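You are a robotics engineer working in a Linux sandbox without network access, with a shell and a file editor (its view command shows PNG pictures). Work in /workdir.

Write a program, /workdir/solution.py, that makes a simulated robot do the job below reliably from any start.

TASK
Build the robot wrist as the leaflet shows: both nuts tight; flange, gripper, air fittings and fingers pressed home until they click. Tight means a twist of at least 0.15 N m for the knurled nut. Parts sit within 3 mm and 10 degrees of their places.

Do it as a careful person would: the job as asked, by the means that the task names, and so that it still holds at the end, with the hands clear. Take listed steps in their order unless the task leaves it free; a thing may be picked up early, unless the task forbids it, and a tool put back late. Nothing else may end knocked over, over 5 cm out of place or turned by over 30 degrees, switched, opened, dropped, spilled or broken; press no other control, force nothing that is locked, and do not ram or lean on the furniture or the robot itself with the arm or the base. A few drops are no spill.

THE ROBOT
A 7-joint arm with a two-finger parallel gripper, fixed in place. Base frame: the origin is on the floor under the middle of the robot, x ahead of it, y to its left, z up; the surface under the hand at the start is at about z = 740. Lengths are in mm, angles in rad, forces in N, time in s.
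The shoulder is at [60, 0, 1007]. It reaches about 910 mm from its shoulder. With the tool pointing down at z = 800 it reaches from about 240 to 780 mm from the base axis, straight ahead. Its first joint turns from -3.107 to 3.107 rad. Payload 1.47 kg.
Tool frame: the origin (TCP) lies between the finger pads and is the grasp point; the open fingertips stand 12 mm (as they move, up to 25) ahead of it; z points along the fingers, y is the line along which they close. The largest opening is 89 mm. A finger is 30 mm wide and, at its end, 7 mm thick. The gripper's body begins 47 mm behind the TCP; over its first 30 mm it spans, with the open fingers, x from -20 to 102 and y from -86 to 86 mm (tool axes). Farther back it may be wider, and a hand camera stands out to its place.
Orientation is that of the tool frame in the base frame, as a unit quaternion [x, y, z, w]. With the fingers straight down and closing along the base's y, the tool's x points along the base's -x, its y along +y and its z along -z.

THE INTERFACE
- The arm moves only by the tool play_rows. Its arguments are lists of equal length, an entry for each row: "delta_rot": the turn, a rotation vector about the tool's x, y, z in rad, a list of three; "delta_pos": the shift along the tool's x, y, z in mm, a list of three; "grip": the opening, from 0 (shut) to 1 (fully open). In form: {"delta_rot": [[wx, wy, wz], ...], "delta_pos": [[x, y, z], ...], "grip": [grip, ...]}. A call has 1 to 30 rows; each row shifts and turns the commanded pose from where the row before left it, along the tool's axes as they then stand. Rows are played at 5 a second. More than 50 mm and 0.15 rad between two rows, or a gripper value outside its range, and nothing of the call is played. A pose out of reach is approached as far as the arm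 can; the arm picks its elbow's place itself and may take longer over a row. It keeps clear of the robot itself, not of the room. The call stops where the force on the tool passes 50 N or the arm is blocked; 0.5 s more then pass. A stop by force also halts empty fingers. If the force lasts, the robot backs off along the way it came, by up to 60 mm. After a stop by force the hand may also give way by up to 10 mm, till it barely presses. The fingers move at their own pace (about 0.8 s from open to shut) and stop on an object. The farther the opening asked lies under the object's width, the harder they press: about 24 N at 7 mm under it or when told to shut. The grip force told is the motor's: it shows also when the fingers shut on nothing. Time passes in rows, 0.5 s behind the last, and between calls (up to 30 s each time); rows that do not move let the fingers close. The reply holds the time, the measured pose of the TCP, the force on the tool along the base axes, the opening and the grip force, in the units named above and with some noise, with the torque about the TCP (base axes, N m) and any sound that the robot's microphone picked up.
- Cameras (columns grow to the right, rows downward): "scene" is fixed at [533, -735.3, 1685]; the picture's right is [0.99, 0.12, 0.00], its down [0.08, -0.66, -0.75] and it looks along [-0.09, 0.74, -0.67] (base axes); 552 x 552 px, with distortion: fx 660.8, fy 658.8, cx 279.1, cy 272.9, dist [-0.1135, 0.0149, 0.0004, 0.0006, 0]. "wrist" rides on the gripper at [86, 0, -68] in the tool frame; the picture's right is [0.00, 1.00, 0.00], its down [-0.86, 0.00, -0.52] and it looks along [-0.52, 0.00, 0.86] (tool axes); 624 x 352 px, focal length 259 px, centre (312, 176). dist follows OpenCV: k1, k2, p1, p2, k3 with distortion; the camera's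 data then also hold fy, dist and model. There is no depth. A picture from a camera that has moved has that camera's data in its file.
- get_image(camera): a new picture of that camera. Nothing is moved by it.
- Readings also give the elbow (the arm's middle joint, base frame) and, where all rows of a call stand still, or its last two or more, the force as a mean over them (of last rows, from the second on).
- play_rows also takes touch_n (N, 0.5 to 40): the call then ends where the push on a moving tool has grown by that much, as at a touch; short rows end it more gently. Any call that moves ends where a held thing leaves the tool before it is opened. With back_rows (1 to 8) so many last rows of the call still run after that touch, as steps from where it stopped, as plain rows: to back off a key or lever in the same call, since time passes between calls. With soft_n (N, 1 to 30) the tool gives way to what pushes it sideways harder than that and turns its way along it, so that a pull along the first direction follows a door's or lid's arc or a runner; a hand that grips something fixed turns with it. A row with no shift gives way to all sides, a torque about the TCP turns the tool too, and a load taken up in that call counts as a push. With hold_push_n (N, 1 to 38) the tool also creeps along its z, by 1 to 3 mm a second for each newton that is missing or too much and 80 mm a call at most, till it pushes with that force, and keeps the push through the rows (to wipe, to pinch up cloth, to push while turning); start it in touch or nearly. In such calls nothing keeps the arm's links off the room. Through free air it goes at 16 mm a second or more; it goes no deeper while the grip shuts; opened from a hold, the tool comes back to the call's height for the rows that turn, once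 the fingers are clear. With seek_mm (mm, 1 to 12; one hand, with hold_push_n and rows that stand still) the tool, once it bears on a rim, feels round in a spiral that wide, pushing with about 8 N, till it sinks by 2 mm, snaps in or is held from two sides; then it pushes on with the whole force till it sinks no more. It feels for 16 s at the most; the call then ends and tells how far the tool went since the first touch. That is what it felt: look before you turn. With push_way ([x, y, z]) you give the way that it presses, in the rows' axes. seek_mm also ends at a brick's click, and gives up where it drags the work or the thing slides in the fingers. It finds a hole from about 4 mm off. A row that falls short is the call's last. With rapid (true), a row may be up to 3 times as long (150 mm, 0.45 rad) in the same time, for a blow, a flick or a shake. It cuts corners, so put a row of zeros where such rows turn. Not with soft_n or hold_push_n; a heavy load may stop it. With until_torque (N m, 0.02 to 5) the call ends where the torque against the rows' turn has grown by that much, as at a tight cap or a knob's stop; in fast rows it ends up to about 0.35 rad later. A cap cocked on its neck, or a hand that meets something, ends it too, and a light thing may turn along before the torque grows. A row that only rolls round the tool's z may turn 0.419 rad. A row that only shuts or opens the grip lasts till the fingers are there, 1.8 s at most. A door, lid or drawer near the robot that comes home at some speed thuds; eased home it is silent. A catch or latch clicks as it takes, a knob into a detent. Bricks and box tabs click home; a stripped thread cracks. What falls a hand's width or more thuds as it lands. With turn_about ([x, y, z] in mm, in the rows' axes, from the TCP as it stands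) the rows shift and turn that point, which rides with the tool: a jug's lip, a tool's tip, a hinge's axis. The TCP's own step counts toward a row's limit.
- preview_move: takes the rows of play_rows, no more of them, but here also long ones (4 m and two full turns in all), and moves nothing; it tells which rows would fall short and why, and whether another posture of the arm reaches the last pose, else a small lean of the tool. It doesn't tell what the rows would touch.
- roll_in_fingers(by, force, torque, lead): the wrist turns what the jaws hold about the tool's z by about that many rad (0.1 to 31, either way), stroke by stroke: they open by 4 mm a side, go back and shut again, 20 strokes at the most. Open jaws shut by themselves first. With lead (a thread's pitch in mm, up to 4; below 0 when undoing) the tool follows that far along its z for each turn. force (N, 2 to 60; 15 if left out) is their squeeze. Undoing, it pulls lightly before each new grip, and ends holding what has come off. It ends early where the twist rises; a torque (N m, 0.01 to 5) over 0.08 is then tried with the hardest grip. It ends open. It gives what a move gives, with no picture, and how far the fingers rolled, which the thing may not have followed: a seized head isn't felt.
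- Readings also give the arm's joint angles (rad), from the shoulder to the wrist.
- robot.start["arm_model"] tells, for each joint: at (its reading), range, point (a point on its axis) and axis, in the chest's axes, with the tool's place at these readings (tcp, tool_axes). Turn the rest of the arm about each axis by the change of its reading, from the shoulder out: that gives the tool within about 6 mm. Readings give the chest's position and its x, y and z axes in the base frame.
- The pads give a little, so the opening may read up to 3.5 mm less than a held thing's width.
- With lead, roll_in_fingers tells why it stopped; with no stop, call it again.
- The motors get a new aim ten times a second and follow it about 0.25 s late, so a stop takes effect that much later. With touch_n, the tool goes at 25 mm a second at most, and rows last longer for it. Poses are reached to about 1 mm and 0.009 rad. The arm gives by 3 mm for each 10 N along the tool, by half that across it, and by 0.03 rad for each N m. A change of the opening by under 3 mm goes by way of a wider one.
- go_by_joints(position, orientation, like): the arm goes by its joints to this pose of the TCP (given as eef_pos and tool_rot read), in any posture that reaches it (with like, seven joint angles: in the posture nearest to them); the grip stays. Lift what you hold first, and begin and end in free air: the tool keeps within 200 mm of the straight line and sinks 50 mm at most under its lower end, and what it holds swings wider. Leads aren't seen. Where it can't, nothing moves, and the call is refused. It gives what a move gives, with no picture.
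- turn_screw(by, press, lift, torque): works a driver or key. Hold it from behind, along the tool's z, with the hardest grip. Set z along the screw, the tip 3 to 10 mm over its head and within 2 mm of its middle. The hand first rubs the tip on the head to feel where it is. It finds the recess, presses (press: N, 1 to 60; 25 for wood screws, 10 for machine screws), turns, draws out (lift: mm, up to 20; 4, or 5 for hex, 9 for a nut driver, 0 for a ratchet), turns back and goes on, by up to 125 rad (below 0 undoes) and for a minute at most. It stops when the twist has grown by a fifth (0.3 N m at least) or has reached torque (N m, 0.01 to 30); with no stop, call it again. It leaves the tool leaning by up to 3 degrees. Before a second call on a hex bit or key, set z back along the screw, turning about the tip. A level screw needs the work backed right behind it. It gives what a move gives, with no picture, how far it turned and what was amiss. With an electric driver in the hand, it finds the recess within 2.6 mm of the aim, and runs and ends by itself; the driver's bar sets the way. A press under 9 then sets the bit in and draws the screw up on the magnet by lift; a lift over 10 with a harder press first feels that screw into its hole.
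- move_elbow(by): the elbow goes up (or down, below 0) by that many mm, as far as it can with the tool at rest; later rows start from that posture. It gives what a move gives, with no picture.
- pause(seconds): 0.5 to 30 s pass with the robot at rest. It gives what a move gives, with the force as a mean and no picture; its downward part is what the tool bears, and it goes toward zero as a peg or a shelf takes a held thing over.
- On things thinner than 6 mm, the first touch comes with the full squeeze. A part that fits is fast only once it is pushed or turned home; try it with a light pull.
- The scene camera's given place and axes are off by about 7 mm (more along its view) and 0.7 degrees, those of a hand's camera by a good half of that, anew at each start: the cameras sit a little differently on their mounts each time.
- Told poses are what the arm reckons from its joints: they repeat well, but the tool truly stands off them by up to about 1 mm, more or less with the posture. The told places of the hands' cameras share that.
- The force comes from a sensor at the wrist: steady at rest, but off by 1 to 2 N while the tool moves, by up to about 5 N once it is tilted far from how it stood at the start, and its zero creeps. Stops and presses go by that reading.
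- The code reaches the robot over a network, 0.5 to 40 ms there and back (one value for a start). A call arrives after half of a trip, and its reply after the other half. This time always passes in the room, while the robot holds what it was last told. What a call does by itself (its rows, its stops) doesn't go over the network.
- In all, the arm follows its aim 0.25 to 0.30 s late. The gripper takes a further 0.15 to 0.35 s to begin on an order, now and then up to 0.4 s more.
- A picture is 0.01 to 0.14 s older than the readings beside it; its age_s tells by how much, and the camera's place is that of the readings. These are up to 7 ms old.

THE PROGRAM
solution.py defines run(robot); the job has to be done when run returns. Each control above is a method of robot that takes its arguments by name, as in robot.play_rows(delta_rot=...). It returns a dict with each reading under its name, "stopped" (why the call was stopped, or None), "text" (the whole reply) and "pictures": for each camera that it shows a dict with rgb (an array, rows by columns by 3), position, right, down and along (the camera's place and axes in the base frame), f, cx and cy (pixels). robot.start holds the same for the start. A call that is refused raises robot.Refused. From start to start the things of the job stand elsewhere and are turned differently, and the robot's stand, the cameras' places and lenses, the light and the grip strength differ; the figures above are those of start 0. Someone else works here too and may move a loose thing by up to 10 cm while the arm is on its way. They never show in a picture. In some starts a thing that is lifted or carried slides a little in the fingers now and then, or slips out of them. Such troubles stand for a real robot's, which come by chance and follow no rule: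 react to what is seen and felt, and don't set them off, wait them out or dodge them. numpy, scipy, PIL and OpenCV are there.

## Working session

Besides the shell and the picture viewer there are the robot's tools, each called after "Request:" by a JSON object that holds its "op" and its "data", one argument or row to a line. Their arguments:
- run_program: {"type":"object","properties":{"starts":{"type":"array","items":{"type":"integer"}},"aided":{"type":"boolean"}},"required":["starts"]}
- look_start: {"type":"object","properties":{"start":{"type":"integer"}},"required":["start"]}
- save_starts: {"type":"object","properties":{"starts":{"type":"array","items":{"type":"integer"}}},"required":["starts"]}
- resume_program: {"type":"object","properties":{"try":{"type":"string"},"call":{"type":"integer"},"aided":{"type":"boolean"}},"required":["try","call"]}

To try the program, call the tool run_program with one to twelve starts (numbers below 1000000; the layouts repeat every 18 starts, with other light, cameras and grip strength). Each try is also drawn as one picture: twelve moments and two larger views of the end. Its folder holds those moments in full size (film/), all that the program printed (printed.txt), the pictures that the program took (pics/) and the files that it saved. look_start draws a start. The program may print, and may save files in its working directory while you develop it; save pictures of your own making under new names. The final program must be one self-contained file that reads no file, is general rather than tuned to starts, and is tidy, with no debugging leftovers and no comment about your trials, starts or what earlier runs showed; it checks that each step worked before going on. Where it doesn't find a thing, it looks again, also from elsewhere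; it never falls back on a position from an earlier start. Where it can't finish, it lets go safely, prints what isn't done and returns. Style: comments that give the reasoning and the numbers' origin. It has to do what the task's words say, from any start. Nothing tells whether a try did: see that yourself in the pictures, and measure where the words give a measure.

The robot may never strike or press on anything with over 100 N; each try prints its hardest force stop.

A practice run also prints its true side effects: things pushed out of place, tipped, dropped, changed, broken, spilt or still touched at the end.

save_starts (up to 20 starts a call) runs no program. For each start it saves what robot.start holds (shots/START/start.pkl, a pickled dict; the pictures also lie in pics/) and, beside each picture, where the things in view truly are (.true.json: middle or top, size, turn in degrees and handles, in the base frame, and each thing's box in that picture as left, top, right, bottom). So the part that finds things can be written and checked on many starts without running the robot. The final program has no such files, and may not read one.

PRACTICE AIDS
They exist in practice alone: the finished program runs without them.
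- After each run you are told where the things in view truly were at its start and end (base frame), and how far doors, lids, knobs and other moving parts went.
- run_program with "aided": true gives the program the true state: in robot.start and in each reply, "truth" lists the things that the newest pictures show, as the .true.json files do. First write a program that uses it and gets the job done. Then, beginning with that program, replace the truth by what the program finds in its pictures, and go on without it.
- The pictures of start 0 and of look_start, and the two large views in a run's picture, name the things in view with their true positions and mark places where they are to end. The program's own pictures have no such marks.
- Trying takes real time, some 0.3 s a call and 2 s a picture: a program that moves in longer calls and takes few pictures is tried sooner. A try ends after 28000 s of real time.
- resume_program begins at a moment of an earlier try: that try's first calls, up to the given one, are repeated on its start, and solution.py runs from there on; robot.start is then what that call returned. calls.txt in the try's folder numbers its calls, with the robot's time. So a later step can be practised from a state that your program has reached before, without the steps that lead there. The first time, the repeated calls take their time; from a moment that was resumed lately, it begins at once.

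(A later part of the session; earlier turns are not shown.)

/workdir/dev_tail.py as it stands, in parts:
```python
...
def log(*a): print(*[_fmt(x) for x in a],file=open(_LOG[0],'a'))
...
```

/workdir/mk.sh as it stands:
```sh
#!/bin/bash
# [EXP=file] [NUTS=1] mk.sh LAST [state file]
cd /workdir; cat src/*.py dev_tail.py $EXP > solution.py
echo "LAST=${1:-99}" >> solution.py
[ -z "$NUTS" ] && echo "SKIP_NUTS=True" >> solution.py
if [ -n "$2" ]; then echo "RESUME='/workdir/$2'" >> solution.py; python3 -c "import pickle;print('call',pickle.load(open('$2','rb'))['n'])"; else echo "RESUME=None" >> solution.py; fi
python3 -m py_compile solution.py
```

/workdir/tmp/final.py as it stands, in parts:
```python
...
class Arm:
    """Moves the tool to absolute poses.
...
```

```bash
cd /workdir && sed -n 380,730p src/70_job.py
```

```text
    def free_place(self, stance, to_right=False):
        """The held part's pose on the nearest bare piece of table with room for the hand.

        The stance is the part's pose in axes whose x leads about away from the robot. If
        the part is to be raised from there, there must be ample room for that too.
        """
        points, opening = self.obstacles(), min(OPEN, self.arm.opening + GAPES[0])
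        best = (np.inf, None)
        for place in sorted(free_places(self.table), key=lambda T: apart(T, self.arm.aim)):
            bare = np.hypot(*(points[:, :2] - place[:2, 3]).T).min() - self.held.kind.radius
            for yaw in (0, 18, -18):
                T = place @ pose(yaw=yaw * DEG) @ stance
                cost = apart(T, self.arm.aim) / 10 + max(0, 45 - bare) + abs(yaw) / 4
                if cost < best[0] and bare > 8:
                    cost += awkwardness(shifted(T @ self.grip, z=4), 20, [opening], points)
                    cost += 4 * righting_cost(self.held.kind, T, points) if to_right else 0
                    best = min(best, (cost, T), key=lambda pair: pair[0])
        if best[1] is None:
            raise Trouble("there is no room to set it down")
        return best[1]

    def set_down(self, place):
        """Lowers the held part till it or a finger touches the table, and lets go of it."""
        thing = self.held
        self.glide(shifted(place @ self.grip, z=SLIDE + 6))
        self.lower(place, 3)
        self.release(8)
        thing.pose, thing.ground = pose(*place[:2, 3], TABLE, yaw_of(place)), TABLE
        thing.moved = bool(KINDS[thing.name].falls)
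        self.loose.append(thing)

    def stow(self):
        """Stands the held part on the table, or in its slot if it is the board."""
        if self.held.kind is not KINDS["driver board"] or not self.reslot():
            self.set_down(self.free_place(pose(yaw=-yaw_of(self.grip))))

    def reslot(self):
        """Puts the board back in the holder's slot. True if it has gone in.

        Held by its edges, it would tip in the fingers if it were rubbed over the slot. So it
        is set down again and again, a little farther across, till it goes 6 mm deeper.
        """
        arm, board, points = self.arm, self.held, self.obstacles()
        slots = [self.holder.pose @ ON_HOLDER[board.name] @ pose(yaw=yaw) for yaw in (0, np.pi)]
        slots = [T for T in slots if spare_reach(shifted(T @ self.grip, z=25)) > 3
                 and clearance(T @ self.grip, [arm.opening + LET_GO], points) > 0]
        if not slots:
            return False
        slot, heights = min(slots, key=lambda T: abs(roll_of(T @ self.grip))), [6]
        self.glide(shifted(slot @ self.grip, z=25))
        for y in sorted(np.arange(-5, 6) * 0.7, key=abs):
            aim = slot @ pose(y=y)
            arm.move(at_height(arm.aim, (aim @ self.grip)[2, 3] + 16), shifted(aim @ self.grip, z=16))
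            heights.append(self.lower(aim, 6))
            if heights[-1] < max(heights) - 4:
                self.release()
                board.pose, self.on_holder[board.name] = aim, inv(self.holder.pose) @ aim
                self.loose.append(board)
                return True
        return False

    def turn_over(self, thing, free):
        """Takes a fallen or propped part one step nearer to standing free on the table.

        One that stands on its head is tipped over. One that lies is first laid out with
        its top end toward the robot, and then raised by a quarter turn of the hand.
        """
        kind, lies = thing.kind, thing.kind.lies
        if lies and KINDS[thing.name].reversible and abs(roll_of(thing.pose)) < np.pi / 2:
            thing.pose = thing.pose @ pose(yaw=np.pi)
        if lies and free and righting_cost(kind, thing.pose, self.obstacles(but=thing)) < 14:
            self.take(thing, thing.pose @ righting_grip(kind))
            thing.kind, self.grip = KINDS[thing.name], inv(kind.stance) @ self.grip
            self.righted.add(thing.name)
            return self.stow()
        tool, room = self.choose_grip(thing)
        if not room:
            raise Trouble("there is no room to grip it where it has fallen")
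        # Across its middle it may be wider than where it is pinched.
        across = np.ptp(apply(inv(tool), np.vstack(thing.solids()))[:, 1])
        self.take(thing, tool, 1, across, slack=2 if free else 12)
        if lies:
            return self.set_down(self.free_place(pose(yaw=np.pi), to_right=True))
        tipped = pose(z=10) @ turn([0, lean_of(self.grip) - 55 * DEG, 0]) if kind.fall and free else pose()
        self.set_down(self.free_place(tipped @ pose(yaw=-yaw_of(self.grip))))
        thing.pose = pose(*thing.pose[:3, 3], bearing_of(thing.pose))  # its top end is now the far one

    def check_board(self, board):
        """Finds out whether the board, put back in its slot after a fall, stands on its head."""
        yaw = bearing_of(board.pose) + wrap(yaw_of(board.pose) - bearing_of(board.pose), np.pi)
        views = self.look_at(board, pointing_down(0, 0, 0, yaw), [(10, 70), (10, -70)])
        board.pose = locate(views[0], board.kind, board.pose, 5, 8 * DEG)[0]
        if upside_down(views, board.pose):
            board.kind = board.kind.fallen(Fall(board.kind.width, tips=board.kind.tips))

    def find(self, name):
        """A loose part of that name, standing upright. One that has strayed comes first."""
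        things = [thing for thing in self.loose if thing.name == name]
        if not things:
            raise Trouble("it is not in sight")
        thing = max(things, key=lambda thing: thing.moved)
        for _ in range(10):
            if name in self.on_holder and name in self.righted:
                self.check_board(thing)
            free = not thing.moved or self.examine(thing)
            if free and not thing.kind.fall:
                return thing
            self.turn_over(thing, free)
        raise Trouble("it won't stand up")

    # -- fitting

    def refind_frame(self, view):
        """The frame stands loose, so it is measured anew before each part goes in."""
        frame, hidden = self.frame, solids_of([self.in_hand()] + self.stack())
        found, share = locate(view, frame.kind, frame.pose, 0, hidden=hidden)
        if share < 0.6:
            found, share = locate(view, frame.kind, frame.pose, 10, 6 * DEG, hidden)
        log("   frame", inv(frame.pose) @ found, share)
        if share < 0.5:
            raise Trouble("the wrist frame is not where it was")
        frame.pose = found

    def put(self, place):
        """Brings the held part to its place and leaves it there. True if it was felt to sit."""
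        kind = self.held.kind
        tool = best_landing(kind, self.grip, self.frame.pose @ place, self.obstacles())[1]
        log("   landing", roll_of(tool) / DEG)
        goal = inv(self.frame.pose) @ tool @ inv(self.grip)
        # The hand stops short, so that the camera sees the frame past what it holds.
        aside = pose(yaw=yaw_of(tool))[:2, :2] @ [-45, 65 if self.held.name in PLATES else 0]
        self.glide(self.aloft(shifted(tool, *aside)))
        self.refind_frame(self.look())
        self.offered = True
        height = self.insert(self.frame.pose @ goal, kind.lead, short_of_seat(kind, self.grip))
        # Much more than 14 N would push the part up between the pads.
        if self.unlatched(kind):
            self.push(14)
        self.release()
        return not self.unlatched(kind) if kind.clicks else abs(height) < SEATED

    def unlatched(self, kind):
        """Whether a click is still missing, of this next part or of one before it."""
        return self.arm.latched < kind.clicks + sum(part.kind.clicks for part in self.built)

    def over(self, seat):
        """How high the held part is over a seat, if it has not slid in the fingers."""
        if not self.holding():
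            raise Trouble("it has slipped out of the fingers")
        return self.in_hand().pose[2, 3] - seat[2, 3]

    def lower(self, seat, lead, short=0.0):
        """Lowers the part till it touches, slowly at the mouth and at the seat."""
        tool = seat @ self.grip
        now, end, legs = self.arm.aim[2, 3] - tool[2, 3], short or -3, []
        for z, step in ((lead - 3, 1.2), (SLIDE, 4), (end, 1.2)):
            if end <= z < now:
                now = z
                legs.append((shifted(tool, z=z), step))
        self.arm.feel(TOUCH, *legs)
        log("   touch", self.in_hand().pose[:3, 3] - seat[:3, 3], self.arm.force)
        return self.over(seat)

    def push(self, force, **options):
        down = -self.arm.aim[2, :3]
        self.arm.play([self.arm.aim] * 5, hold_push_n=force, push_way=down.tolist(), **options)
        log("   push", force, options, self.arm.force, extra(self.arm.reply))

    def insert(self, seat, lead, short=0.0):
        """Feels the held part in at the mouth of its seat and on down; gives its height then.

        A part may have slid down in the fingers, so one that stops high may yet be home.
        It is in for sure once it clicks or is well below the mouth.
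        """
        arm, kind = self.arm, self.held.kind
        latched = arm.latched
        # If it won't go in, it is tried again turned by what moves its key by 0.5 mm.
        for shift in (0, 0.5, -0.5) if kind.turns else (0, 0):
            aim = seat @ pose(yaw=shift / kind.key)
            above = within_reach(shifted(aim @ self.grip, z=lead + SLIDE))
            level = max(arm.aim[2, 3], above[2, 3])
            arm.move(*(within_reach(at_height(T, level)) for T in (arm.aim, above)), above, step=20)
            height = self.lower(aim, lead, short)
            while height > short + SEATED and arm.latched == latched:
                # Feeling round a rod that it is on already would only drag the frame.
                on_rod = kind.pierced and apart(seat, self.frame.pose) > 20 and height < lead - 3
                self.push(8, **({} if on_rod else {"seek_mm": 2.5}))
                part, before, height = self.in_hand().pose, height, self.over(seat)
                log("      now", part[:3, 3] - seat[:3, 3])
                if height > before - 1.5 or apart(part, seat) > 3:
                    break
                if height > short + SEATED and arm.latched == latched:
                    height = self.lower(at_height(part, seat[2, 3]), lead, short)
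            if arm.latched > latched or height < lead - 3 and apart(self.in_hand().pose, seat) < 5:
                return height
        raise Trouble(f"it stops {height:.0f} mm over its seat")

    def looks_fitted(self, part):
        """Whether a picture from above shows the part, posed in the frame's axes, in place."""
        arm, thing = self.arm, Thing(part.name, self.frame.pose @ part.pose)
        self.built.append(part)
        try:
            arm.move(self.aloft(arm.aim))
            arm.grip = OPEN
            arm.move(self.aloft(self.vantage(thing, arm.aim)))
            view = self.look()
            self.refind_frame(view)
        finally:
            self.built.pop()
        found, share = locate(view, part.kind, self.frame.pose @ part.pose, 2, 8 * DEG)
        off = inv(self.frame.pose @ part.pose) @ found
        log("   fitted", off, share, "latched", arm.latched)
        show(view, part.kind, found)
        if part.name in ("tool flange", "gripper body") and share > 0.5:
            part.pose = part.pose @ pose(yaw=yaw_of(off))
        return share > 0.4 and apart(off, pose()) < 3

    def press(self, part):
        """Presses on the part with the fingertips; gives how high over its seat it stands."""
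        arm, kind = self.arm, part.kind
        seat, opening = self.frame.pose @ part.pose, min(14, 0.55 * kind.width) * kind.pierced
        points = self.obstacles()
        tools = [seat @ pointing_down(0, 0, kind.height + tip_length(opening), yaw)
                 for yaw in np.arange(0, 360, 180 if kind.turns else 30) * DEG]
        tool = min(tools, key=lambda T: (awkwardness(T, 20, [opening], points), abs(roll_of(T))))
        arm.move(self.aloft(arm.aim))
        arm.grip = opening
        self.travel(shifted(tool, z=min(kind.lead, 25) + 6))
        if arm.feel(TOUCH, (shifted(tool, z=-4), 1.5)):
            for force in (12, 25):
                if self.unlatched(kind) or force < 20 and arm.tool[2, 3] > tool[2, 3] + SEATED:
                    self.push(force)
        log("   pressed", arm.tool[:3, 3] - tool[:3, 3], arm.latched)
        height = arm.tool[2, 3] - tool[2, 3]
        arm.move(shifted(arm.aim, z=12))
        return max(height, SEATED) if self.unlatched(kind) and height > -SEATED else height

    def tighten(self):
        """Screws the last nut down till the twist rises, and feels that it is on the plate."""
        nut = self.built.pop()
        try:
            for _ in range(3):
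                thing = Thing(nut.name, self.frame.pose @ nut.pose)
                grip = pointing_down(0, 0, 3 + tip_length(nut.kind.width), 0)
                self.come_down(best_landing(nut.kind, grip, thing.pose, self.obstacles())[1],
                               thing, nut.kind.width)
                tight = self.roll()
                nut.pose[2, 3] = 96
                height = self.press(nut)
                if tight and abs(height) < 1:
                    return
                nut.pose[2, 3] += np.clip(height, 0, THREAD)
            raise Trouble("it doesn't come tight on the plate")
        finally:
            self.built.append(nut)

    def roll(self):
        """Turns the nut between the fingers. True once it resists with the twist asked for."""
        arm, axis = self.arm, self.arm.aim.copy()
        # Six turns take three calls.
        for _ in range(4):
            stopped = arm.call("roll_in_fingers", by=31, force=15, torque=TIGHT, lead=1.0) or ""
            arm.grip = arm.opening
            log("   roll", arm.reply["t"], arm.tool[:3, 3] - axis[:3, 3], arm.opening, extra(arm.reply))
            slipped = re.search(r"at about ([\d.]+) N m", stopped)
            if "torque asked" in stopped or slipped and float(slipped[1]) > 0.17:
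                return True
            arm.move(pointing_down(*axis[:2, 3], arm.aim[2, 3], yaw_of(arm.aim)))
        return False

    # -- one step after the other

    def add(self, name, x, y, z):
        """Fits a part, or finishes fitting one that was left at its seat."""
        part = Thing(name, pose(yaw=self.twist) @ pose(x, y, z))
        if not self.charted:
            self.survey()
        thing = None if self.offered else self.find(name)
        for _ in range(3):
            if thing:
                self.fetch(thing, self.frame.pose @ part.pose, self.offered)
                felt = self.put(part.pose)
                if self.looks_fitted(part) and felt:
                    break
            height, seat = self.press(part), self.frame.pose @ part.pose
            if abs(height) < SEATED:
                break
            self.offered = height > 0
            thing = (Thing(name, shifted(seat, z=height), ground=seat[2, 3] + part.kind.sunk)
                     if self.offered else self.find(name))
        else:
            raise Trouble("it doesn't go home")
        self.offered, self.mishap, self.bumps, self.refuted = False, None, [], []
        self.built.append(part)
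        if name in ("tool flange", "gripper body"):
            self.twist = yaw_of(part.pose)

    def let_go(self):
        """Sets down what the hand still holds, and opens the fingers."""
        if self.holding():
            self.offered = False
            self.stow()
        else:
            self.release(8)

    def persist(self, name, action, *arguments):
        """Does something; if that goes wrong, lets go, looks round and tries again."""
        for attempt in range(ATTEMPTS):
            try:
                if attempt:
                    self.let_go()
                return action(*arguments)
            except Trouble as why:
                print(f"{name}: {why}")
                log("TROUBLE", name, why, self.arm.tool, self.arm.reply["t"])
                self.charted = False
                if self.held and not self.holding():
                    self.mishap = self.arm.tool
        raise Trouble(f"the {name} could not be fitted")

    def step(self, name, *place):
        self.persist(name, self.add, name, *place)
        if name == "knurled nut":
            if SKIP_NUTS: return  # dev
            self.persist(name, self.tighten)

    def withdraw(self):
        """Leaves the empty hand high over the table's front, clear of everything."""
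        self.let_go()
        self.rise()
        if self.frame:
            inward = pose(yaw=bearing_of(self.arm.aim))[:2, 0] * -80
            self.arm.move(shifted(self.arm.aim, *inward))


def run(robot):
    job, steps = Job(robot), list(STEPS)
    try:
        while steps:
            job.step(*steps[0])
            steps.pop(0)
    except (Trouble, robot.Refused) as why:
        print(f"Stopped: {why}. Not done: {', '.join(step[0] for step in steps)}.")
    try:
        job.withdraw()
    except (Trouble, robot.Refused) as why:
        print(f"The hand could not be taken clear: {why}.")
    if not steps:
        print("The wrist is built.")
```

```bash
cd /workdir && cat lg.sh; ls runs/027_start41 | head -60; ./lg.sh runs/027_start41 170 | tail -70
```

```text
#!/bin/bash
grep -vE "large|leaflet <|settled" $1/log.txt | sed -E 's/ \[\[.*//; s/\| -?0\.0 -?0\.0 /| /g; s/ -?0\.00 \|/ |/g; s/^ +/ /' | cut -c1-${2:-170}
calls.txt
chart1.png
chart2.png
chart3.png
chart4.png
chart5.png
chart6.png
chart7.png
chart8.png
chart9.png
exam0309.pkl
exam0325.pkl
exam0341.pkl
exam0357.pkl
exam0408.pkl
exam0424.pkl
exam0440.pkl
exam0456.pkl
exam0507.pkl
exam0523.pkl
exam0539.pkl
exam0555.pkl
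exam0606.pkl
exam0622.pkl
exam0638.pkl
exam0654.pkl
exam0705.pkl
exam0721.pkl
exam0737.pkl
exam0753.pkl
exam0804.pkl
exam0820.pkl
exam0836.pkl
exam0852.pkl
exam0903.pkl
exam0919.pkl
exam0935.pkl
exam0951.pkl
film
film.png
log.txt
pics
printed.txt
shown.png
solution.py
state00.pkl
state01.pkl
state02.pkl
state03.pkl
state04.pkl
state05.pkl
state06.pkl
state07.pkl
state08.pkl
 route 9 [ 54  49 108]
 [stopped 258] stopped in row 10: the held thing left the tool; the commanded pose is now the measured one
TROUBLE short spacer the arm stopped on its way: stopped in row 10: the held thing left the tool; the commanded pose is now the measured one <223.30 249.50 829.10 | 149.3
STOCK missing ['short spacer'] strays [] moved [] least 1.00 cpu 72
 searched short spacer <101.85 303.20 740.00 | -60.0> off 132.79 ['s1 z0 14/0.01', 's0 z0 0/0.00'] cpu 80
 true short spacer [-6.58 -1.8   9.  ] z 9.00 yaw -18.00 tilt 91
 searched short spacer <253.27 123.34 740.00 | 0.0> off 155.41 ['s0 z0 0/0.00', 's1 z0 0/0.00'] cpu 88
 true short spacer [151.73 113.66  76.  ] z 76.00 yaw -29.00 tilt 0
 searched short spacer <362.31 494.90 750.00 | 120.0> off 70.75 ['s1 z10 1/0.00', 's0 z10 -0/0.00'] cpu 92
 searched short spacer <689.33 141.20 740.00 | 105.0> off 42.53 ['s1 z0 64/0.03', 's0 z0 39/0.02'] cpu 96
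TROUBLE short spacer it is not in sight <677.20 181.90 898.10 | -44.6 -174.3 -0.2> 695.60
STOCK missing ['short spacer'] strays [] moved [] least 1.00 cpu 112
 searched short spacer <101.85 303.20 740.00 | 105.0> off 132.79 ['s1 z0 16/0.01', 's0 z0 0/0.00'] cpu 120
 true short spacer [5.89 3.44 9.  ] z 9.00 yaw -18.00 tilt 91
 searched short spacer <253.34 123.25 740.00 | 180.0> off 155.41 ['s1 z0 0/0.00', 's0 z0 0/0.00'] cpu 128
 true short spacer [-151.66 -113.75   76.  ] z 76.00 yaw -29.00 tilt 0
 searched short spacer <362.51 494.65 750.00 | 150.0> off 70.75 ['s1 z10 2/0.00', 's0 z10 -0/-0.00'] cpu 132
 searched short spacer <689.33 141.20 740.00 | 105.0> off 42.53 ['s1 z0 38/0.02', 's0 z0 21/0.01'] cpu 136
TROUBLE short spacer it is not in sight <677.00 181.80 897.70 | 92.1 -154.5 0.2> 871.00
STOCK missing ['short spacer'] strays [] moved [] least 1.00 cpu 152
 searched short spacer <101.85 303.20 740.00 | 105.0> off 132.79 ['s1 z0 17/0.01', 's0 z0 0/0.00'] cpu 159
 true short spacer [5.89 3.44 9.  ] z 9.00 yaw -18.00 tilt 91
 searched short spacer <253.16 123.13 740.00 | -45.0> off 155.41 ['s1 z0 0/0.00', 's0 z0 0/0.00'] cpu 166
 true short spacer [ 26.85 187.89  76.  ] z 76.00 yaw -29.00 tilt 0
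 searched short spacer <360.98 493.17 750.00 | 150.0> off 69.74 ['s1 z10 1/0.00', 's0 z10 0/0.00'] cpu 169
 searched short spacer <687.78 139.65 740.00 | 105.0> off 43.63 ['s1 z0 59/0.03', 's0 z0 37/0.02'] cpu 172
TROUBLE short spacer it is not in sight <677.40 181.60 897.90 | -92.0 154.7 0.0> 1043.40
STOCK missing ['short spacer'] strays [] moved [] least 0.94 cpu 182
 searched short spacer <101.85 303.20 740.00 | 105.0> off 132.79 ['s1 z0 21/0.01', 's0 z0 0/0.00'] cpu 187
 true short spacer [5.89 3.44 9.  ] z 9.00 yaw -18.00 tilt 91
 searched short spacer <245.44 118.64 740.00 | -105.0> off 164.12 ['s1 z0 0/0.00', 's0 z0 0/0.00'] cpu 194
 true short spacer [-155.62  123.49   76.  ] z 76.00 yaw -29.00 tilt 0
 searched short spacer <361.08 493.21 750.00 | 75.0> off 69.74 ['s1 z10 0/0.00', 's0 z10 -0/0.00'] cpu 198
 searched short spacer <655.23 193.90 740.00 | -75.0> off 25.21 ['s1 z0 41/0.02', 's0 z0 25/0.02'] cpu 201
TROUBLE short spacer it is not in sight <677.50 182.00 897.70 | -92.0 154.7 0.0> 1206.80
STOCK missing ['short spacer'] strays [] moved [] least 1.00 cpu 212
 searched short spacer <101.85 303.20 740.00 | 105.0> off 132.79 ['s1 z0 19/0.01', 's0 z0 0/0.00'] cpu 219
 true short spacer [5.89 3.44 9.  ] z 9.00 yaw -18.00 tilt 91
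 searched short spacer <242.50 132.43 740.00 | 30.0> off 156.66 ['s1 z0 0/0.00', 's0 z0 0/0.00'] cpu 226
 true short spacer [193.01   9.31  76.  ] z 76.00 yaw -29.00 tilt 0
 searched short spacer <362.55 494.85 750.00 | 150.0> off 70.75 ['s1 z10 2/0.00', 's0 z10 0/0.00'] cpu 230
 searched short spacer <697.08 141.20 740.00 | -135.0> off 45.31 ['s1 z0 40/0.02', 's0 z0 24/0.02'] cpu 233
TROUBLE short spacer it is not in sight <677.50 182.00 897.70 | -91.8 154.8 0.0> 1375.40
STOCK missing ['short spacer'] strays [] moved [] least 1.00 cpu 248
 searched short spacer <101.85 303.20 740.00 | 105.0> off 132.79 ['s1 z0 8/0.01', 's0 z0 0/0.00'] cpu 256
 true short spacer [5.89 3.44 9.  ] z 9.00 yaw -18.00 tilt 91
 searched short spacer <237.74 146.59 740.00 | 0.0> off 151.43 ['s1 z0 0/0.00', 's0 z0 0/0.00'] cpu 264
 true short spacer [167.26  90.41  76.  ] z 76.00 yaw -29.00 tilt 0
 searched short spacer <362.34 494.92 750.00 | 150.0> off 70.75 ['s1 z10 3/0.00', 's0 z10 -0/-0.00'] cpu 268
 searched short spacer <689.33 142.75 740.00 | -75.0> off 41.05 ['s1 z0 48/0.03', 's0 z0 32/0.02'] cpu 271
TROUBLE short spacer it is not in sight <677.40 182.40 897.70 | -91.8 154.8 -0.2> 1546.30
STOCK missing ['short spacer'] strays [] moved [] least 1.00 cpu 284
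 searched short spacer <101.85 303.20 740.00 | -60.0> off 132.79 ['s1 z0 7/0.01', 's0 z0 0/0.00'] cpu 291
 true short spacer [-6.58 -1.8   9.  ] z 9.00 yaw -18.00 tilt 91
 searched short spacer <267.17 126.26 740.00 | -45.0> off 143.86 ['s1 z0 0/0.00', 's0 z0 0/0.00'] cpu 299
 true short spacer [ 19.16 175.76  76.  ] z 76.00 yaw -29.00 tilt 0
 searched short spacer <362.29 494.89 750.00 | 120.0> off 70.75 ['s1 z10 1/0.00', 's0 z10 -0/-0.00'] cpu 303
 searched short spacer <687.78 139.65 740.00 | 105.0> off 43.63 ['s1 z0 63/0.03', 's0 z0 39/0.02', 's1 z20 27/0.02'] cpu 307
TROUBLE short spacer it is not in sight <677.40 182.20 897.90 | 92.1 -154.5 0.2> 1716.10
FAILED Traceback (most recent call last):
 File "solution.py", line 2171, in run
 job.step(*STEPS[k])
 ~~~~~~~~^^^^^^^^^^^
 File "solution.py", line 2049, in step
 self.persist(name, self.add, name, *place)
 ~~~~~~~~~~~~^^^^^^^^^^^^^^^^^^^^^^^^^^^^^^
 File "solution.py", line 2046, in persist
 raise Trouble(f"the {name} could not be fitted")
<run_path>.Trouble: the short spacer could not be fitted
```

```bash
cd /workdir && cat tex.py tsurvey.py; grep -n "" runs/027_start38/log.txt | sed -n '/STEP 14/,/STEP 15/p' | cut -c1-200
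```

```text
# offline: examine / search on saved pictures
import glob,sys,time,pickle
exec('\n'.join(open(f).read() for f in sorted(glob.glob('/workdir/src/*.py')))+open('dev_tail.py').read())
_LOG[0]='tmp/tp.log'; ims=[]
for f in sys.argv[1:]:
    d=pickle.load(open(f,'rb')); views=[]
    for v in d['views']:
        w=View.__new__(View); vars(w).update(v); views.append(w)
        r,g,b=cv2.split(np.log(cv2.GaussianBlur(w.rgb.astype(np.float32),(0,0),0.6)+25)); w.tones=cv2.merge([(r+g+b)/3,3*(g-(r+b)/2),r-b])
    t0=time.time(); share,th=find_stray(d['name'],views,d['spot'][:3,3],120 if d.get('what')=='searched' else 25,d['others'])
    M=sorted(find_stray.matches,key=lambda m:-m[0])[:3]
    print(f[5:],d.get('what','e')[0],d['name'],['s%d z%.0f %.0f/%.2f'%(KINDS[m[2].name].stances.index(m[2].kind),m[2].ground-TABLE,*m[:2]) for m in M],[(apply(inv(th.pose),t['centre'])[:2].round(1).tolist(),t['centre'][2]-TABLE,t['tilt']) for t in d['truth']] if th else None,'%.0fs'%(time.time()-t0))
    if th:
        for v in views[:3]:
            im=draw_thing(v,th); cv2.putText(im,f.split('start')[1].replace('exam','')[:-4],(2,12),0,.4,(0,255,255)); ims.append(im)
ims+=[ims[0]*0]*(-len(ims)%12); cv2.imwrite('tmp/a.png',np.vstack([np.hstack(ims[i:i+12]) for i in range(0,len(ims),12)]))
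import sys,time,os
from sw import *
ns={}; exec('\n'.join(open(f).read() for f in sorted(glob.glob('/workdir/src/*.py'))+['dev_tail.py']),ns); globals().update(ns)
ns['_LOG'][0]='tmp/ts.log'; open('tmp/ts.log','w')
ims=[]
for d in sys.argv[1:]:
    n=int(d.split('start')[1].strip('/'))
    st=pickle.load(open(sorted(glob.glob(d+'/state*.pkl'))[-1],'rb'))
    job=Job(types.SimpleNamespace(start=st['reply'])); job.mount=st['job']['mount'][1]; job.table=Table(**st['job']['table'][1]); job.sweeps=1
    job.views=[view_of(ns,f,0,job.mount) for f in sorted(glob.glob(d+'/pics/*_wrist.png'))[1:12]]
    t0=time.time(); job.take_stock(); dt=time.time()-t0
    T=truth(n%18); out=[]
    for f in job.loose:
        e=[np.hypot(*(f.pose[:2,3]-t['centre'][:2])) for t in T if t['name']==f.name]
        if e and min(e)>6.5 and f.name not in('air fitting','gripper finger'): out.append('%s off %.0f'%(f.name,min(e)))
    print(n,'%.0fs'%dt,'miss',job.miss,out,'strays',[s.name for s in job.strays],'least %.2f'%min(getattr(t,'share',1) for t in job.loose))
    ims.append(cv2.resize(job.chart_im,(380,630)))
ims+=[ims[0]*0]*(-len(ims)%5 if len(ims)>5 else 0); cv2.imwrite('tmp/a.png',np.vstack([np.hstack(ims[i:i+5]) for i in range(0,min(len(ims),10),5)]))
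236:STEP 14 gripper body call 380 t 1101.00
237:   seen <-0.23 0.17 -0.00 | 0.0 0.0 0.4> 0.98
238:   grip: lean 0.00 -0.00 roll -52.32 gape 16.00 room 50.00
239:      route 4 [70 70]
240:   gripped 45.90 24.50 [-0.15  0.04 -0.15] <0.31 -0.23 -0.25 | 0.1 -0.0 0.1>
241:   landing -2.49
242:      route 21 [ 50  50  50  50  50 113 168]
243:   frame <-0.26 -0.14 -0.00 | 0.0 0.0 -0.0> 1.00
244:TROUBLE gripper body the arm stopped on its way: it fell short <507.00 337.30 908.90 | -169.2 -60.6 -1.3> 1124.20
245:      route 10 [169 163 112  49]
246:TROUBLE gripper body the arm stopped on its way: it fell short <552.10 188.00 782.90 | 176.9 32.6 -1.3> 1128.50
247:      route 2 [50]
248:TROUBLE gripper body the arm stopped on its way: it fell short <555.70 187.40 783.00 | 176.9 32.6 -0.2> 1130.90
249:      route 2 [50]
250:TROUBLE gripper body the arm stopped on its way: it fell short <554.30 189.00 782.90 | 177.0 32.8 0.4> 1133.30
251:      route 2 [50]
252:   touch [ 0.29 -0.24 13.3 ] [-0.1 -0.1  0. ]
253:   leaflet <713.41 323.35 740.00 | 0.0 0.0 43.9> 0.88
254:   large frame <504.01 335.97 740.00 | -0.0 -0.0 -140.6> 0.99
255:   settled <504.14 335.18 740.00 | 0.0 0.0 39.4> 0.90
256:   large holder <384.04 496.32 740.00 | 0.0 0.0 123.4> 0.98
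257:   settled <384.12 497.28 740.00 | 0.0 0.0 -56.0> 0.86
258:STOCK missing [] strays [] moved [('gripper body', 1, array([535., 179.]))] least 0.70 cpu 86
259:      route 6 [94 96]
260:      route 8 [138  94  94]
261:   examined gripper body <534.85 181.01 740.00 | -0.0 -0.0 -157.9> off 1.80 ['s1 z0 38147/0.67', 's2 z0 32635/0.58', 's0 z0 32476/0.60'] cpu 92
262:      true gripper body [ 0.79 -0.31 28.  ] z 28.00 yaw 21.00 tilt 90
263:   grip: lean 0.00 -0.00 roll -1.24 gape 16.00 room 29.98
264:      route 5 [97 97]
265:   ground [-0.15  0.19 -4.15] [-0.1 -0.2 -0.2]
266:   gripped 45.90 25.50 [-0.24 -0.73  2.22] <0.51 0.22 1.45 | -0.2 0.2 -0.0>
267:      route 3 [44]
268:   touch [0.05 0.12 0.2 ] [-0.5 -0.3  0.2]
269:      route 6 [94 95]
270:      route 8 [145  94  94]
271:   examined gripper body <555.52 189.02 740.00 | 0.0 0.0 18.9> off 0.85 ['s1 z0 37924/0.62', 's2 z0 32471/0.58', 's0 z0 32322/0.59'] cpu 99
272:      true gripper body [-0.5   0.15 28.  ] z 28.00 yaw 21.00 tilt 90
273:   grip: lean 0.00 -0.00 roll 1.93 gape 16.00 room 31.55
274:      route 5 [97 97]
275:   ground [ 0.08  0.18 -4.35] [-0.3 -0.1  0.5]
276:   gripped 45.90 26.00 [-0.53 -0.86  3.51] <0.93 -0.29 1.25 | -0.1 0.1 0.1>
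277:      route 33 [44 44 44 44 44 44 44 44 44 44 44]
278:   touch [0.08 0.63 0.2 ] [-0.5 -0.4  0. ]
279:      route 6 [94 95]
280:      route 8 [138  94  94]
281:   examined gripper body <584.73 201.55 740.00 | -0.0 -0.0 -142.1> off 2.16 ['s1 z0 38291/0.65', 's2 z0 32637/0.57', 's0 z0 32428/0.60'] cpu 106
282:      true gripper body [ 0.3 -0.8 28. ] z 28.00 yaw -141.00 tilt 90
283:   grip: lean 60.00 -0.00 roll -17.50 gape 16.00 room 12.26
284:      route 13 [ 97 100 102 101  99]
285:   ground [-0.04  0.82 -2.36] [-0.4  0.3  2.5]
286:   gripped 45.90 25.20 [-0.33 -0.26  0.01] <-0.68 -0.26 1.16 | -0.0 0.1 -0.2>
287:      route 19 [45 53 58 61 62 59 54]
288:   touch [ 1.07  1.13 -0.02] [-0.2 -0.3  0.1]
289:      route 6 [68 95]
290:      route 8 [145  69  68]
291:   examined gripper body <556.72 189.62 740.00 | 0.0 0.0 20.9> off 1.80 ['s0 z0 36712/0.67', 's1 z0 29745/0.48', 's2 z0 28988/0.50'] cpu 110
292:      true gripper body [-0.18  1.54 15.  ] z 15.00 yaw -159.00 tilt 0
293:   seen <-0.11 0.63 -0.00 | 0.0 0.0 0.3> 0.95
294:   grip: lean 0.00 -0.00 roll -0.16 gape 16.00 room 33.33
295:      route 4 [70 70]
296:   gripped 45.90 25.90 [-0.43 -0.23 -0.02] <-0.06 -0.38 -0.15 | 0.1 0.1 -0.1>
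297:   landing -2.57
298:      route 10 [ 49 107 161 168]
299:   frame <-0.07 -0.02 -0.00 | 0.0 0.0 -0.1> 1.00
300:      [heard 504] snap
301:   touch [-0.22  0.51  0.1 ] [-0.2  0.3 -1.3]
302:   frame <-0.23 -0.12 -0.00 | 0.0 0.0 0.0> 1.00
303:   fitted <0.92 -0.29 0.00 | 0.0 0.0 -0.4> 0.82 latched 2
304:   truth [[0.7, 0.9, 127.0, 180, 0]]
305:STEP 15 air fitting call 508 t 1345.30
```

```bash
cd /workdir && sed -n 386,402p runs/027_start38/calls.txt | cut -c1-420; ls runs/027_start38/film; cat runs/027_start38/printed.txt | head -20
```

```text
386 1112.3 s play_rows
387 1114.2 s play_rows
388 1120.1 s play_rows
389 1121.0 s play_rows
390 1121.1 s get_image
391 1123.3 s play_rows
392 1124.2 s play_rows
393 1127.5 s play_rows
394 1128.5 s play_rows
395 1129.9 s play_rows
396 1130.9 s play_rows
397 1132.3 s play_rows
398 1133.3 s play_rows
399 1134.8 s play_rows
400 1135.8 s play_rows
401 1137.7 s play_rows
402 1138.8 s play_rows
00_0s.png
01_29s.png
02_96s.png
03_135s.png
04_221s.png
05_312s.png
06_404s.png
07_563s.png
08_859s.png
09_1082s.png
10_1267s.png
11_1471s.png
stepper motor: it doesn't stand where it stood
gripper body: the arm stopped on its way: it fell short
gripper body: the arm stopped on its way: it fell short
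gripper body: the arm stopped on its way: it fell short
gripper body: the arm stopped on its way: it fell short
```

```bash
cd /workdir && cat tmp/e_drop.py; cat > tmp/e_short.py <<'EOF'

_play=Arm.play
def play(self,poses,**o):
    r=_play(self,poses,**o)
    if 388<self.robot.n<404:
        log('      play',self.robot.n,len(poses),'aim',poses[-1],'err',self.tool[:3,3]-poses[-1][:3,3],'F',self.force,self.reply['ft_torque'],self.opening,self.reply['joint angles'],self.reply['text'][:0])
    if self.robot.n>403: raise SystemExit
    return r
Arm.play=play
EOF
EXP=tmp/e_short.py ./mk.sh 14 runs/027_start38/state14.pkl
```

```text
def run(robot):
    job=Job(_Robot(robot)); job.persist('s',job.survey)
    sets=[[('air fitting','frame',-55,45,60),('knurled nut','holder',10,-5,30),('ball bearing','holder',40,10,25)],
          [('long spacer','frame',60,-50,50),('gripper finger','frame',0,20,130),('driver board','holder',0,50,25)],
          [('shaft coupling','frame',-30,25,130),('output shaft','holder',30,0,30),('gripper body','frame',0,55,130)],
          [('short spacer','frame',30,25,60),('air fitting','holder',-20,0,30),('tool flange','frame',-20,40,130)]]
    todo=sets[int(abs(robot.start['eef_pos'][0])*10)%4 if PICKSET is None else PICKSET[int(round(job.frame.pose[0,3]))//20]]
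    log('SET',todo,robot.start['eef_pos'])
    def drop(name,where,x,y,z):
        if not job.charted: job.survey()
        thing=job.find(name); log('DROP',name,job.arm.robot.n)
        job.pick(thing,None)
        p=apply(getattr(job,where).pose,[x,y,z])
        T=pose(*p,bearing_of(pose(*p))-yaw_of(job.grip))
        tool=T@job.grip
        pts=job.obstacles()
        while clearance(tool,[job.arm.opening+10],pts)<8: tool=shifted(tool,z=5)
        job.glide(within_reach(tool)); job.mishap=job.arm.tool
        job.arm.grip=min(OPEN,job.arm.opening+10); job.arm.play([job.arm.aim]*3); job.held=None; job.charted=False
        log('DROPPED from',job.arm.tool)
    def right(name):
        if not job.charted: job.survey()
        log('RIGHT',name,job.arm.robot.n,job.arm.reply['t']); thing=job.find(name)
        job.inspect(thing,job.choose_grip(thing)[0],True); log('UP',name,job.arm.reply['t'],thing.pose)
    try:
        for k,t in enumerate(todo):
            job.persist(t[0],drop,*t); _save(job,1+k)
            try: job.persist(t[0],right,t[0])
            except Trouble as e: log('GAVE UP',e)
        job.rise()
    except Exception: log('FAILED',_tb.format_exc())
PICKSET=None; ATTEMPTS=3
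call 380
```

Request:
{"op": "resume_program", "data": {
  "try": "027_start38",
  "call": 380,
  "aided": true
}}

```text
start 38: the program ran to its end; ended at 1143 s after 24 calls; force stops 1, the hardest at 50 N; side effects: none; picture: runs/028_start38/film.png
truly, at the start (base frame, mm): wrist frame middle [506.0, 338.0, 796.0], turned 39.0 degrees; stepper motor middle [240.0, 227.0, 766.0], turned 163.0 degrees; driver board middle [407.0, 514.0, 765.0], turned -56.0 degrees; long spacer middle [156.0, 323.0, 759.0], turned -30.0 degrees; short spacer middle [292.0, 388.0, 752.0], turned -84.0 degrees; long spacer middle [189.0, 288.0, 759.0], turned -163.0 degrees; short spacer middle [244.0, 447.0, 752.0], turned 56.0 degrees; motor plate middle [637.0, 59.0, 755.0], turned -46.0 degrees; bearing plate middle [694.0, 115.0, 756.0], turned -46.0 degrees; shaft coupling middle [405.0, 265.0, 752.0], turned 156.0 degrees; output shaft middle [108.0, 424.0, 759.0], turned 151.0 degrees; ball bearing middle [445.0, 464.0, 763.0], turned -56.0 degrees; knurled nut middle [513.0, 168.0, 747.0], turned 18.0 degrees; knurled nut middle [828.0, 148.0, 747.0], turned -160.0 degrees; tool flange middle [402.0, 181.0, 749.0], turned -126.0 degrees; gripper body middle [161.0, 465.0, 755.0], turned 130.0 degrees
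truly, at the end (base frame, mm): wrist frame middle [504.0, 336.0, 796.0], turned 39.0 degrees; stepper motor middle [501.0, 339.0, 785.0], turned 39.0 degrees; driver board middle [530.0, 304.0, 781.0], turned 39.0 degrees; long spacer middle [540.0, 365.0, 779.0], turned -110.0 degrees; long spacer middle [468.0, 306.0, 779.0], turned 161.0 degrees; motor plate middle [504.0, 336.0, 801.0], turned 40.0 degrees; bearing plate middle [503.0, 336.0, 832.0], turned 39.0 degrees; knurled nut middle [539.0, 365.0, 842.0], turned 32.0 degrees; knurled nut middle [468.0, 306.0, 842.0], turned -157.0 degrees; tool flange middle [503.0, 336.0, 851.0], turned -139.0 degrees; gripper body middle [534.0, 182.0, 768.0], turned 21.0 degrees; gripper finger middle [271.0, 568.0, 761.0], turned 118.0 degrees; air fitting middle [301.0, 180.0, 750.0], turned -140.0 degrees; gripper finger middle [415.0, 121.0, 761.0], turned -83.0 degrees; air fitting middle [562.0, 100.0, 750.0], turned -99.0 degrees; plate rest middle [666.0, 87.0, 746.0], turned -46.0 degrees
gripper body: the arm stopped on its way: it fell short
gripper body: the arm stopped on its way: stopped in row 14: the force on the tool passed its limit at 50 N (the readings are from after the stop); the commanded pose is now the measured one
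```

```bash
cd /workdir && cut -c1-260 runs/028_start38/log.txt
```

```text
STEP 14 gripper body call 380 t 1101.00
   seen <-0.27 0.04 -0.00 | 0.0 0.0 0.4> 0.97
   grip: lean 0.00 -0.00 roll -52.31 gape 16.00 room 50.00
      route 4 [70 70]
   gripped 45.90 26.00 [-0.19  0.06 -0.15] <0.36 -0.22 -0.15 | -0.0 -0.1 0.0>
   landing -2.48
      route 21 [ 49  49  49  49  50 113 168]
   frame <-0.37 -0.32 -0.00 | 0.0 0.0 0.0> 1.00
      play 390 8 aim <504.22 334.90 899.70 | 169.3 60.8 -0.1> err [ 3.98  2.8  14.  ] F [ 1.   1.  15.2] [-0.11, 0.17, -0.01] 45.90 [0.962, 0.365, -0.363, 1.752, 0.148, 1.04, -0.145] 
      play 391 2 aim <504.22 334.90 899.70 | 169.3 60.8 -0.1> err [2.38 0.2  4.7 ] F [ 2.8  1.2 21. ] [-0.21, 0.13, 0.02] 45.90 [0.962, 0.365, -0.36, 1.78, 0.145, 1.012, -0.141] 
TROUBLE gripper body the arm stopped on its way: it fell short <506.60 335.10 904.40 | 169.3 60.8 1.1> 1123.00
      route 10 [169 163 107  49]
      [stopped 392] stopped in row 14: the force on the tool passed its limit at 50 N (the readings are from after the stop); the commanded pose is now the measured one
      play 392 14 aim <555.25 189.76 786.70 | 176.9 32.7 -0.1> err [-4.45  0.24 -3.9 ] F [-0.3 -0.7  0.7] [0.0, -0.03, 0.0] 45.90 [0.771, 0.504, -0.428, 1.981, 0.305, 0.738, -0.202] 
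TROUBLE gripper body the arm stopped on its way: stopped in row 14: the force on the tool passed its limit at 50 N (the readings are from after the stop); the commanded pose is now the measured one <550.80 190.00 782.80 | 176.9 32.4 -1.6> 1126.70
      route 2 [50]
      play 393 4 aim <555.25 189.76 786.70 | 176.9 32.7 -0.1> err [ 0.35  0.44 -0.3 ] F [-0.3 -0.1 -1.1] [0.03, -0.07, 0.0] 45.90 [0.766, 0.499, -0.424, 1.983, 0.305, 0.723, -0.213] 
      play 394 19 aim <555.25 189.76 766.70 | 176.9 32.7 -0.1> err [ 0.25  0.74 16.7 ] F [-0.1 -0.2 -0.1] [0.01, 0.0, 0.0] 45.90 [0.763, 0.506, -0.421, 1.981, 0.307, 0.719, -0.215] 
   touch [ 0.22  0.83 13.7 ] [-0.1 -0.2 -0.1]
      play 395 1 aim <555.25 189.76 783.40 | 176.9 32.7 -0.1> err [0.15 0.74 0.  ] F [-0.13 -0.09 -0.25] [0.03, -0.03, 0.0] 53.60 [0.763, 0.504, -0.421, 1.981, 0.307, 0.719, -0.215] 
      play 396 10 aim <555.25 189.76 949.03 | 177.0 32.7 -0.2> err [-0.15  0.44  0.27] F [-0.1 -0.2 -0.3] [0.04, -0.02, -0.01] 53.60 [0.799, 0.241, -0.478, 1.82, 0.126, 1.11, -0.091] 
      play 398 4 aim <760.19 -147.74 967.42 | -150.3 -62.9 -41.7> err [ 0.41 -0.06 -0.72] F [-0.4 -0.1 -0.3] [0.04, -0.08, -0.01] 0.00 [-0.485, 0.728, 0.232, 1.152, 0.382, 1.063, -1.278] 
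      play 401 2 aim <776.41 -8.89 961.92 | -142.7 -59.7 -54.8> err [-0.01  0.19 -0.02] F [-0.23 -0.14 -0.31] [0.05, -0.07, -0.01] 0.00 [-0.475, 0.627, 0.452, 1.471, 0.504, 0.703, -1.272] 
```

```bash
cd /workdir && ls runs/028_start38/pics | head; python3 -c "
import cv2,glob,numpy as np
fs=sorted(glob.glob('runs/028_start38/pics/*wrist.png'))[:3]
print(fs)
cv2.imwrite('tmp/a.png',np.vstack([cv2.resize(cv2.imread(f),None,fx=1.5,fy=1.5) for f in fs]))"
```

```text
430_wrist.json
430_wrist.png
434_wrist.json
434_wrist.png
439_wrist.json
439_wrist.png
449_wrist.json
449_wrist.png
453_wrist.json
453_wrist.png
['runs/028_start38/pics/430_wrist.png', 'runs/028_start38/pics/434_wrist.png', 'runs/028_start38/pics/439_wrist.png']
```

View /workdir/tmp/a.png

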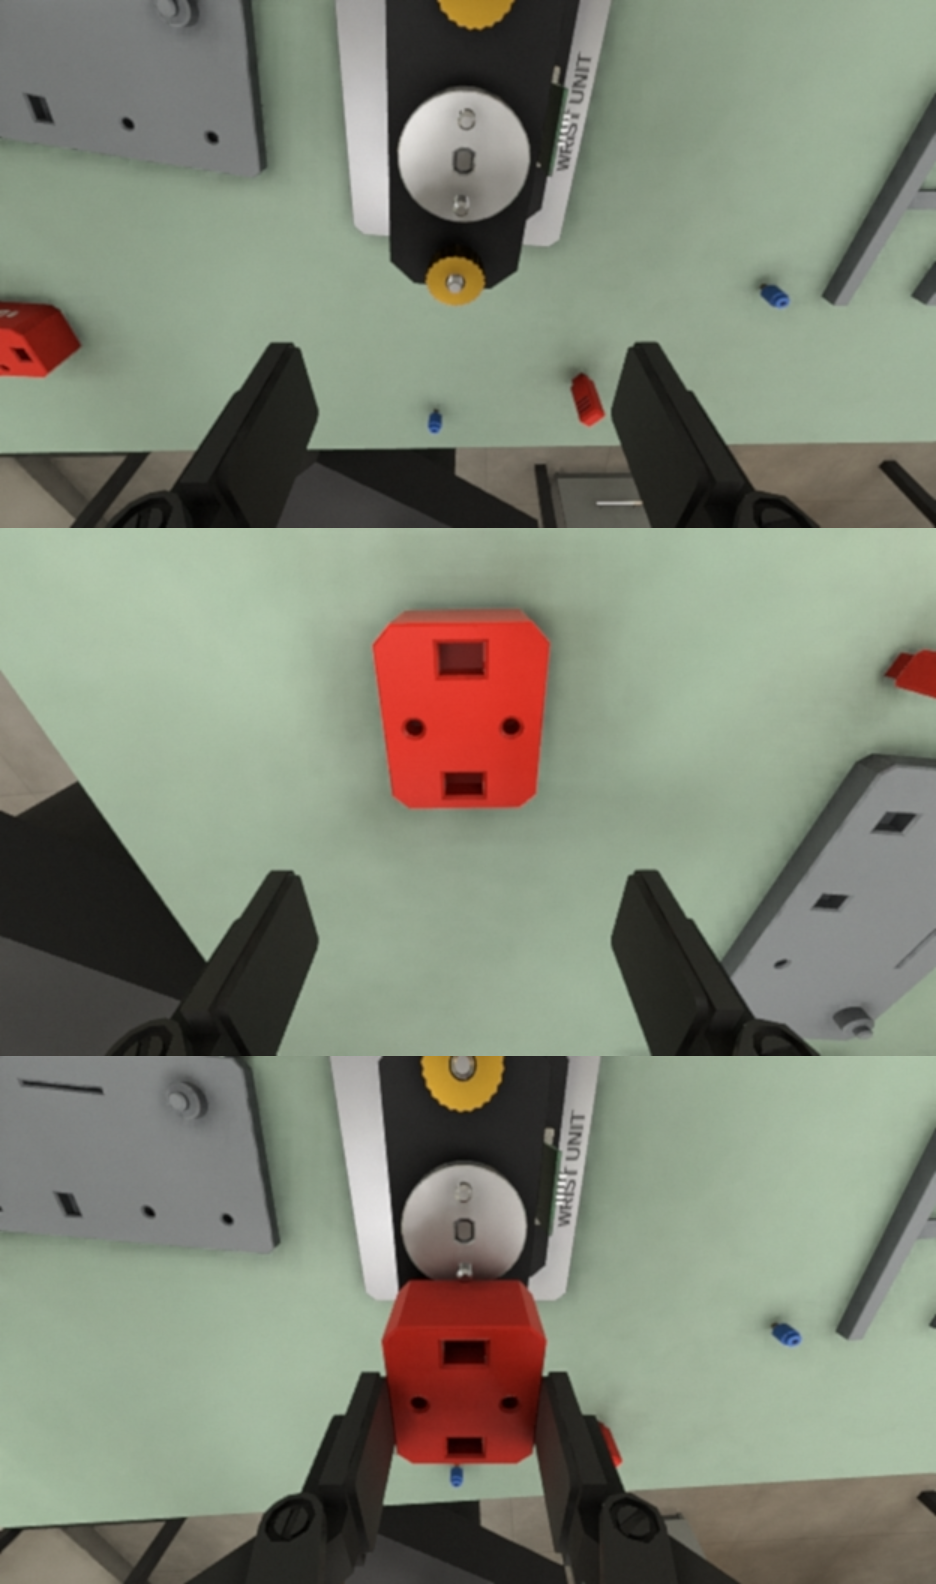

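```bash
cd /workdir && grep -n get_image runs/027_start38/calls.txt | awk '{print $1}' | cut -d: -f2 | tr '\n' ' ' | tail -c 300; echo; ls runs/027_start38/pics/*wrist.png | tail -22 | tr '\n' ' '; ls runs/027_start38/pics/*wrist.png | wc -l; grep -c get_image runs/027_start38/calls.txt
```

```text
174 182 186 191 199 203 208 216 220 222 226 228 233 239 243 248 255 259 264 271 275 280 288 292 297 303 313 318 324 341 346 352 369 374 380 384 390 406 409 412 415 418 421 424 427 430 433 436 440 442 444 456 458 460 473 475 477 489 491 493 497 502 508 512 517 524 528 533 540 544 549 556 560 565 572 
runs/027_start38/pics/511_wrist.png runs/027_start38/pics/525_wrist.png runs/027_start38/pics/527_wrist.png runs/027_start38/pics/529_wrist.png runs/027_start38/pics/541_wrist.png runs/027_start38/pics/543_wrist.png runs/027_start38/pics/545_wrist.png runs/027_start38/pics/549_wrist.png runs/027_start38/pics/555_wrist.png runs/027_start38/pics/561_wrist.png runs/027_start38/pics/565_wrist.png runs/027_start38/pics/570_wrist.png runs/027_start38/pics/577_wrist.png runs/027_start38/pics/581_wrist.png runs/027_start38/pics/586_wrist.png runs/027_start38/pics/593_wrist.png runs/027_start38/pics/598_wrist.png runs/027_start38/pics/603_wrist.png runs/027_start38/pics/610_wrist.png runs/027_start38/pics/614_wrist.png runs/027_start38/pics/619_wrist.png runs/027_start38/pics/626_wrist.png 121
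121
```

```bash
cd /workdir && python3 -c "
import cv2,glob,numpy as np
fs=['runs/027_start38/pics/439_wrist.png','runs/028_start38/pics/439_wrist.png','runs/027_start38/pics/555_wrist.png']
cv2.imwrite('tmp/a.png',np.hstack([cv2.resize(cv2.imread(f)[100:330,220:400],None,fx=2.5,fy=2.5,interpolation=cv2.INTER_CUBIC) for f in fs]))"
```

```text
(no output)
```

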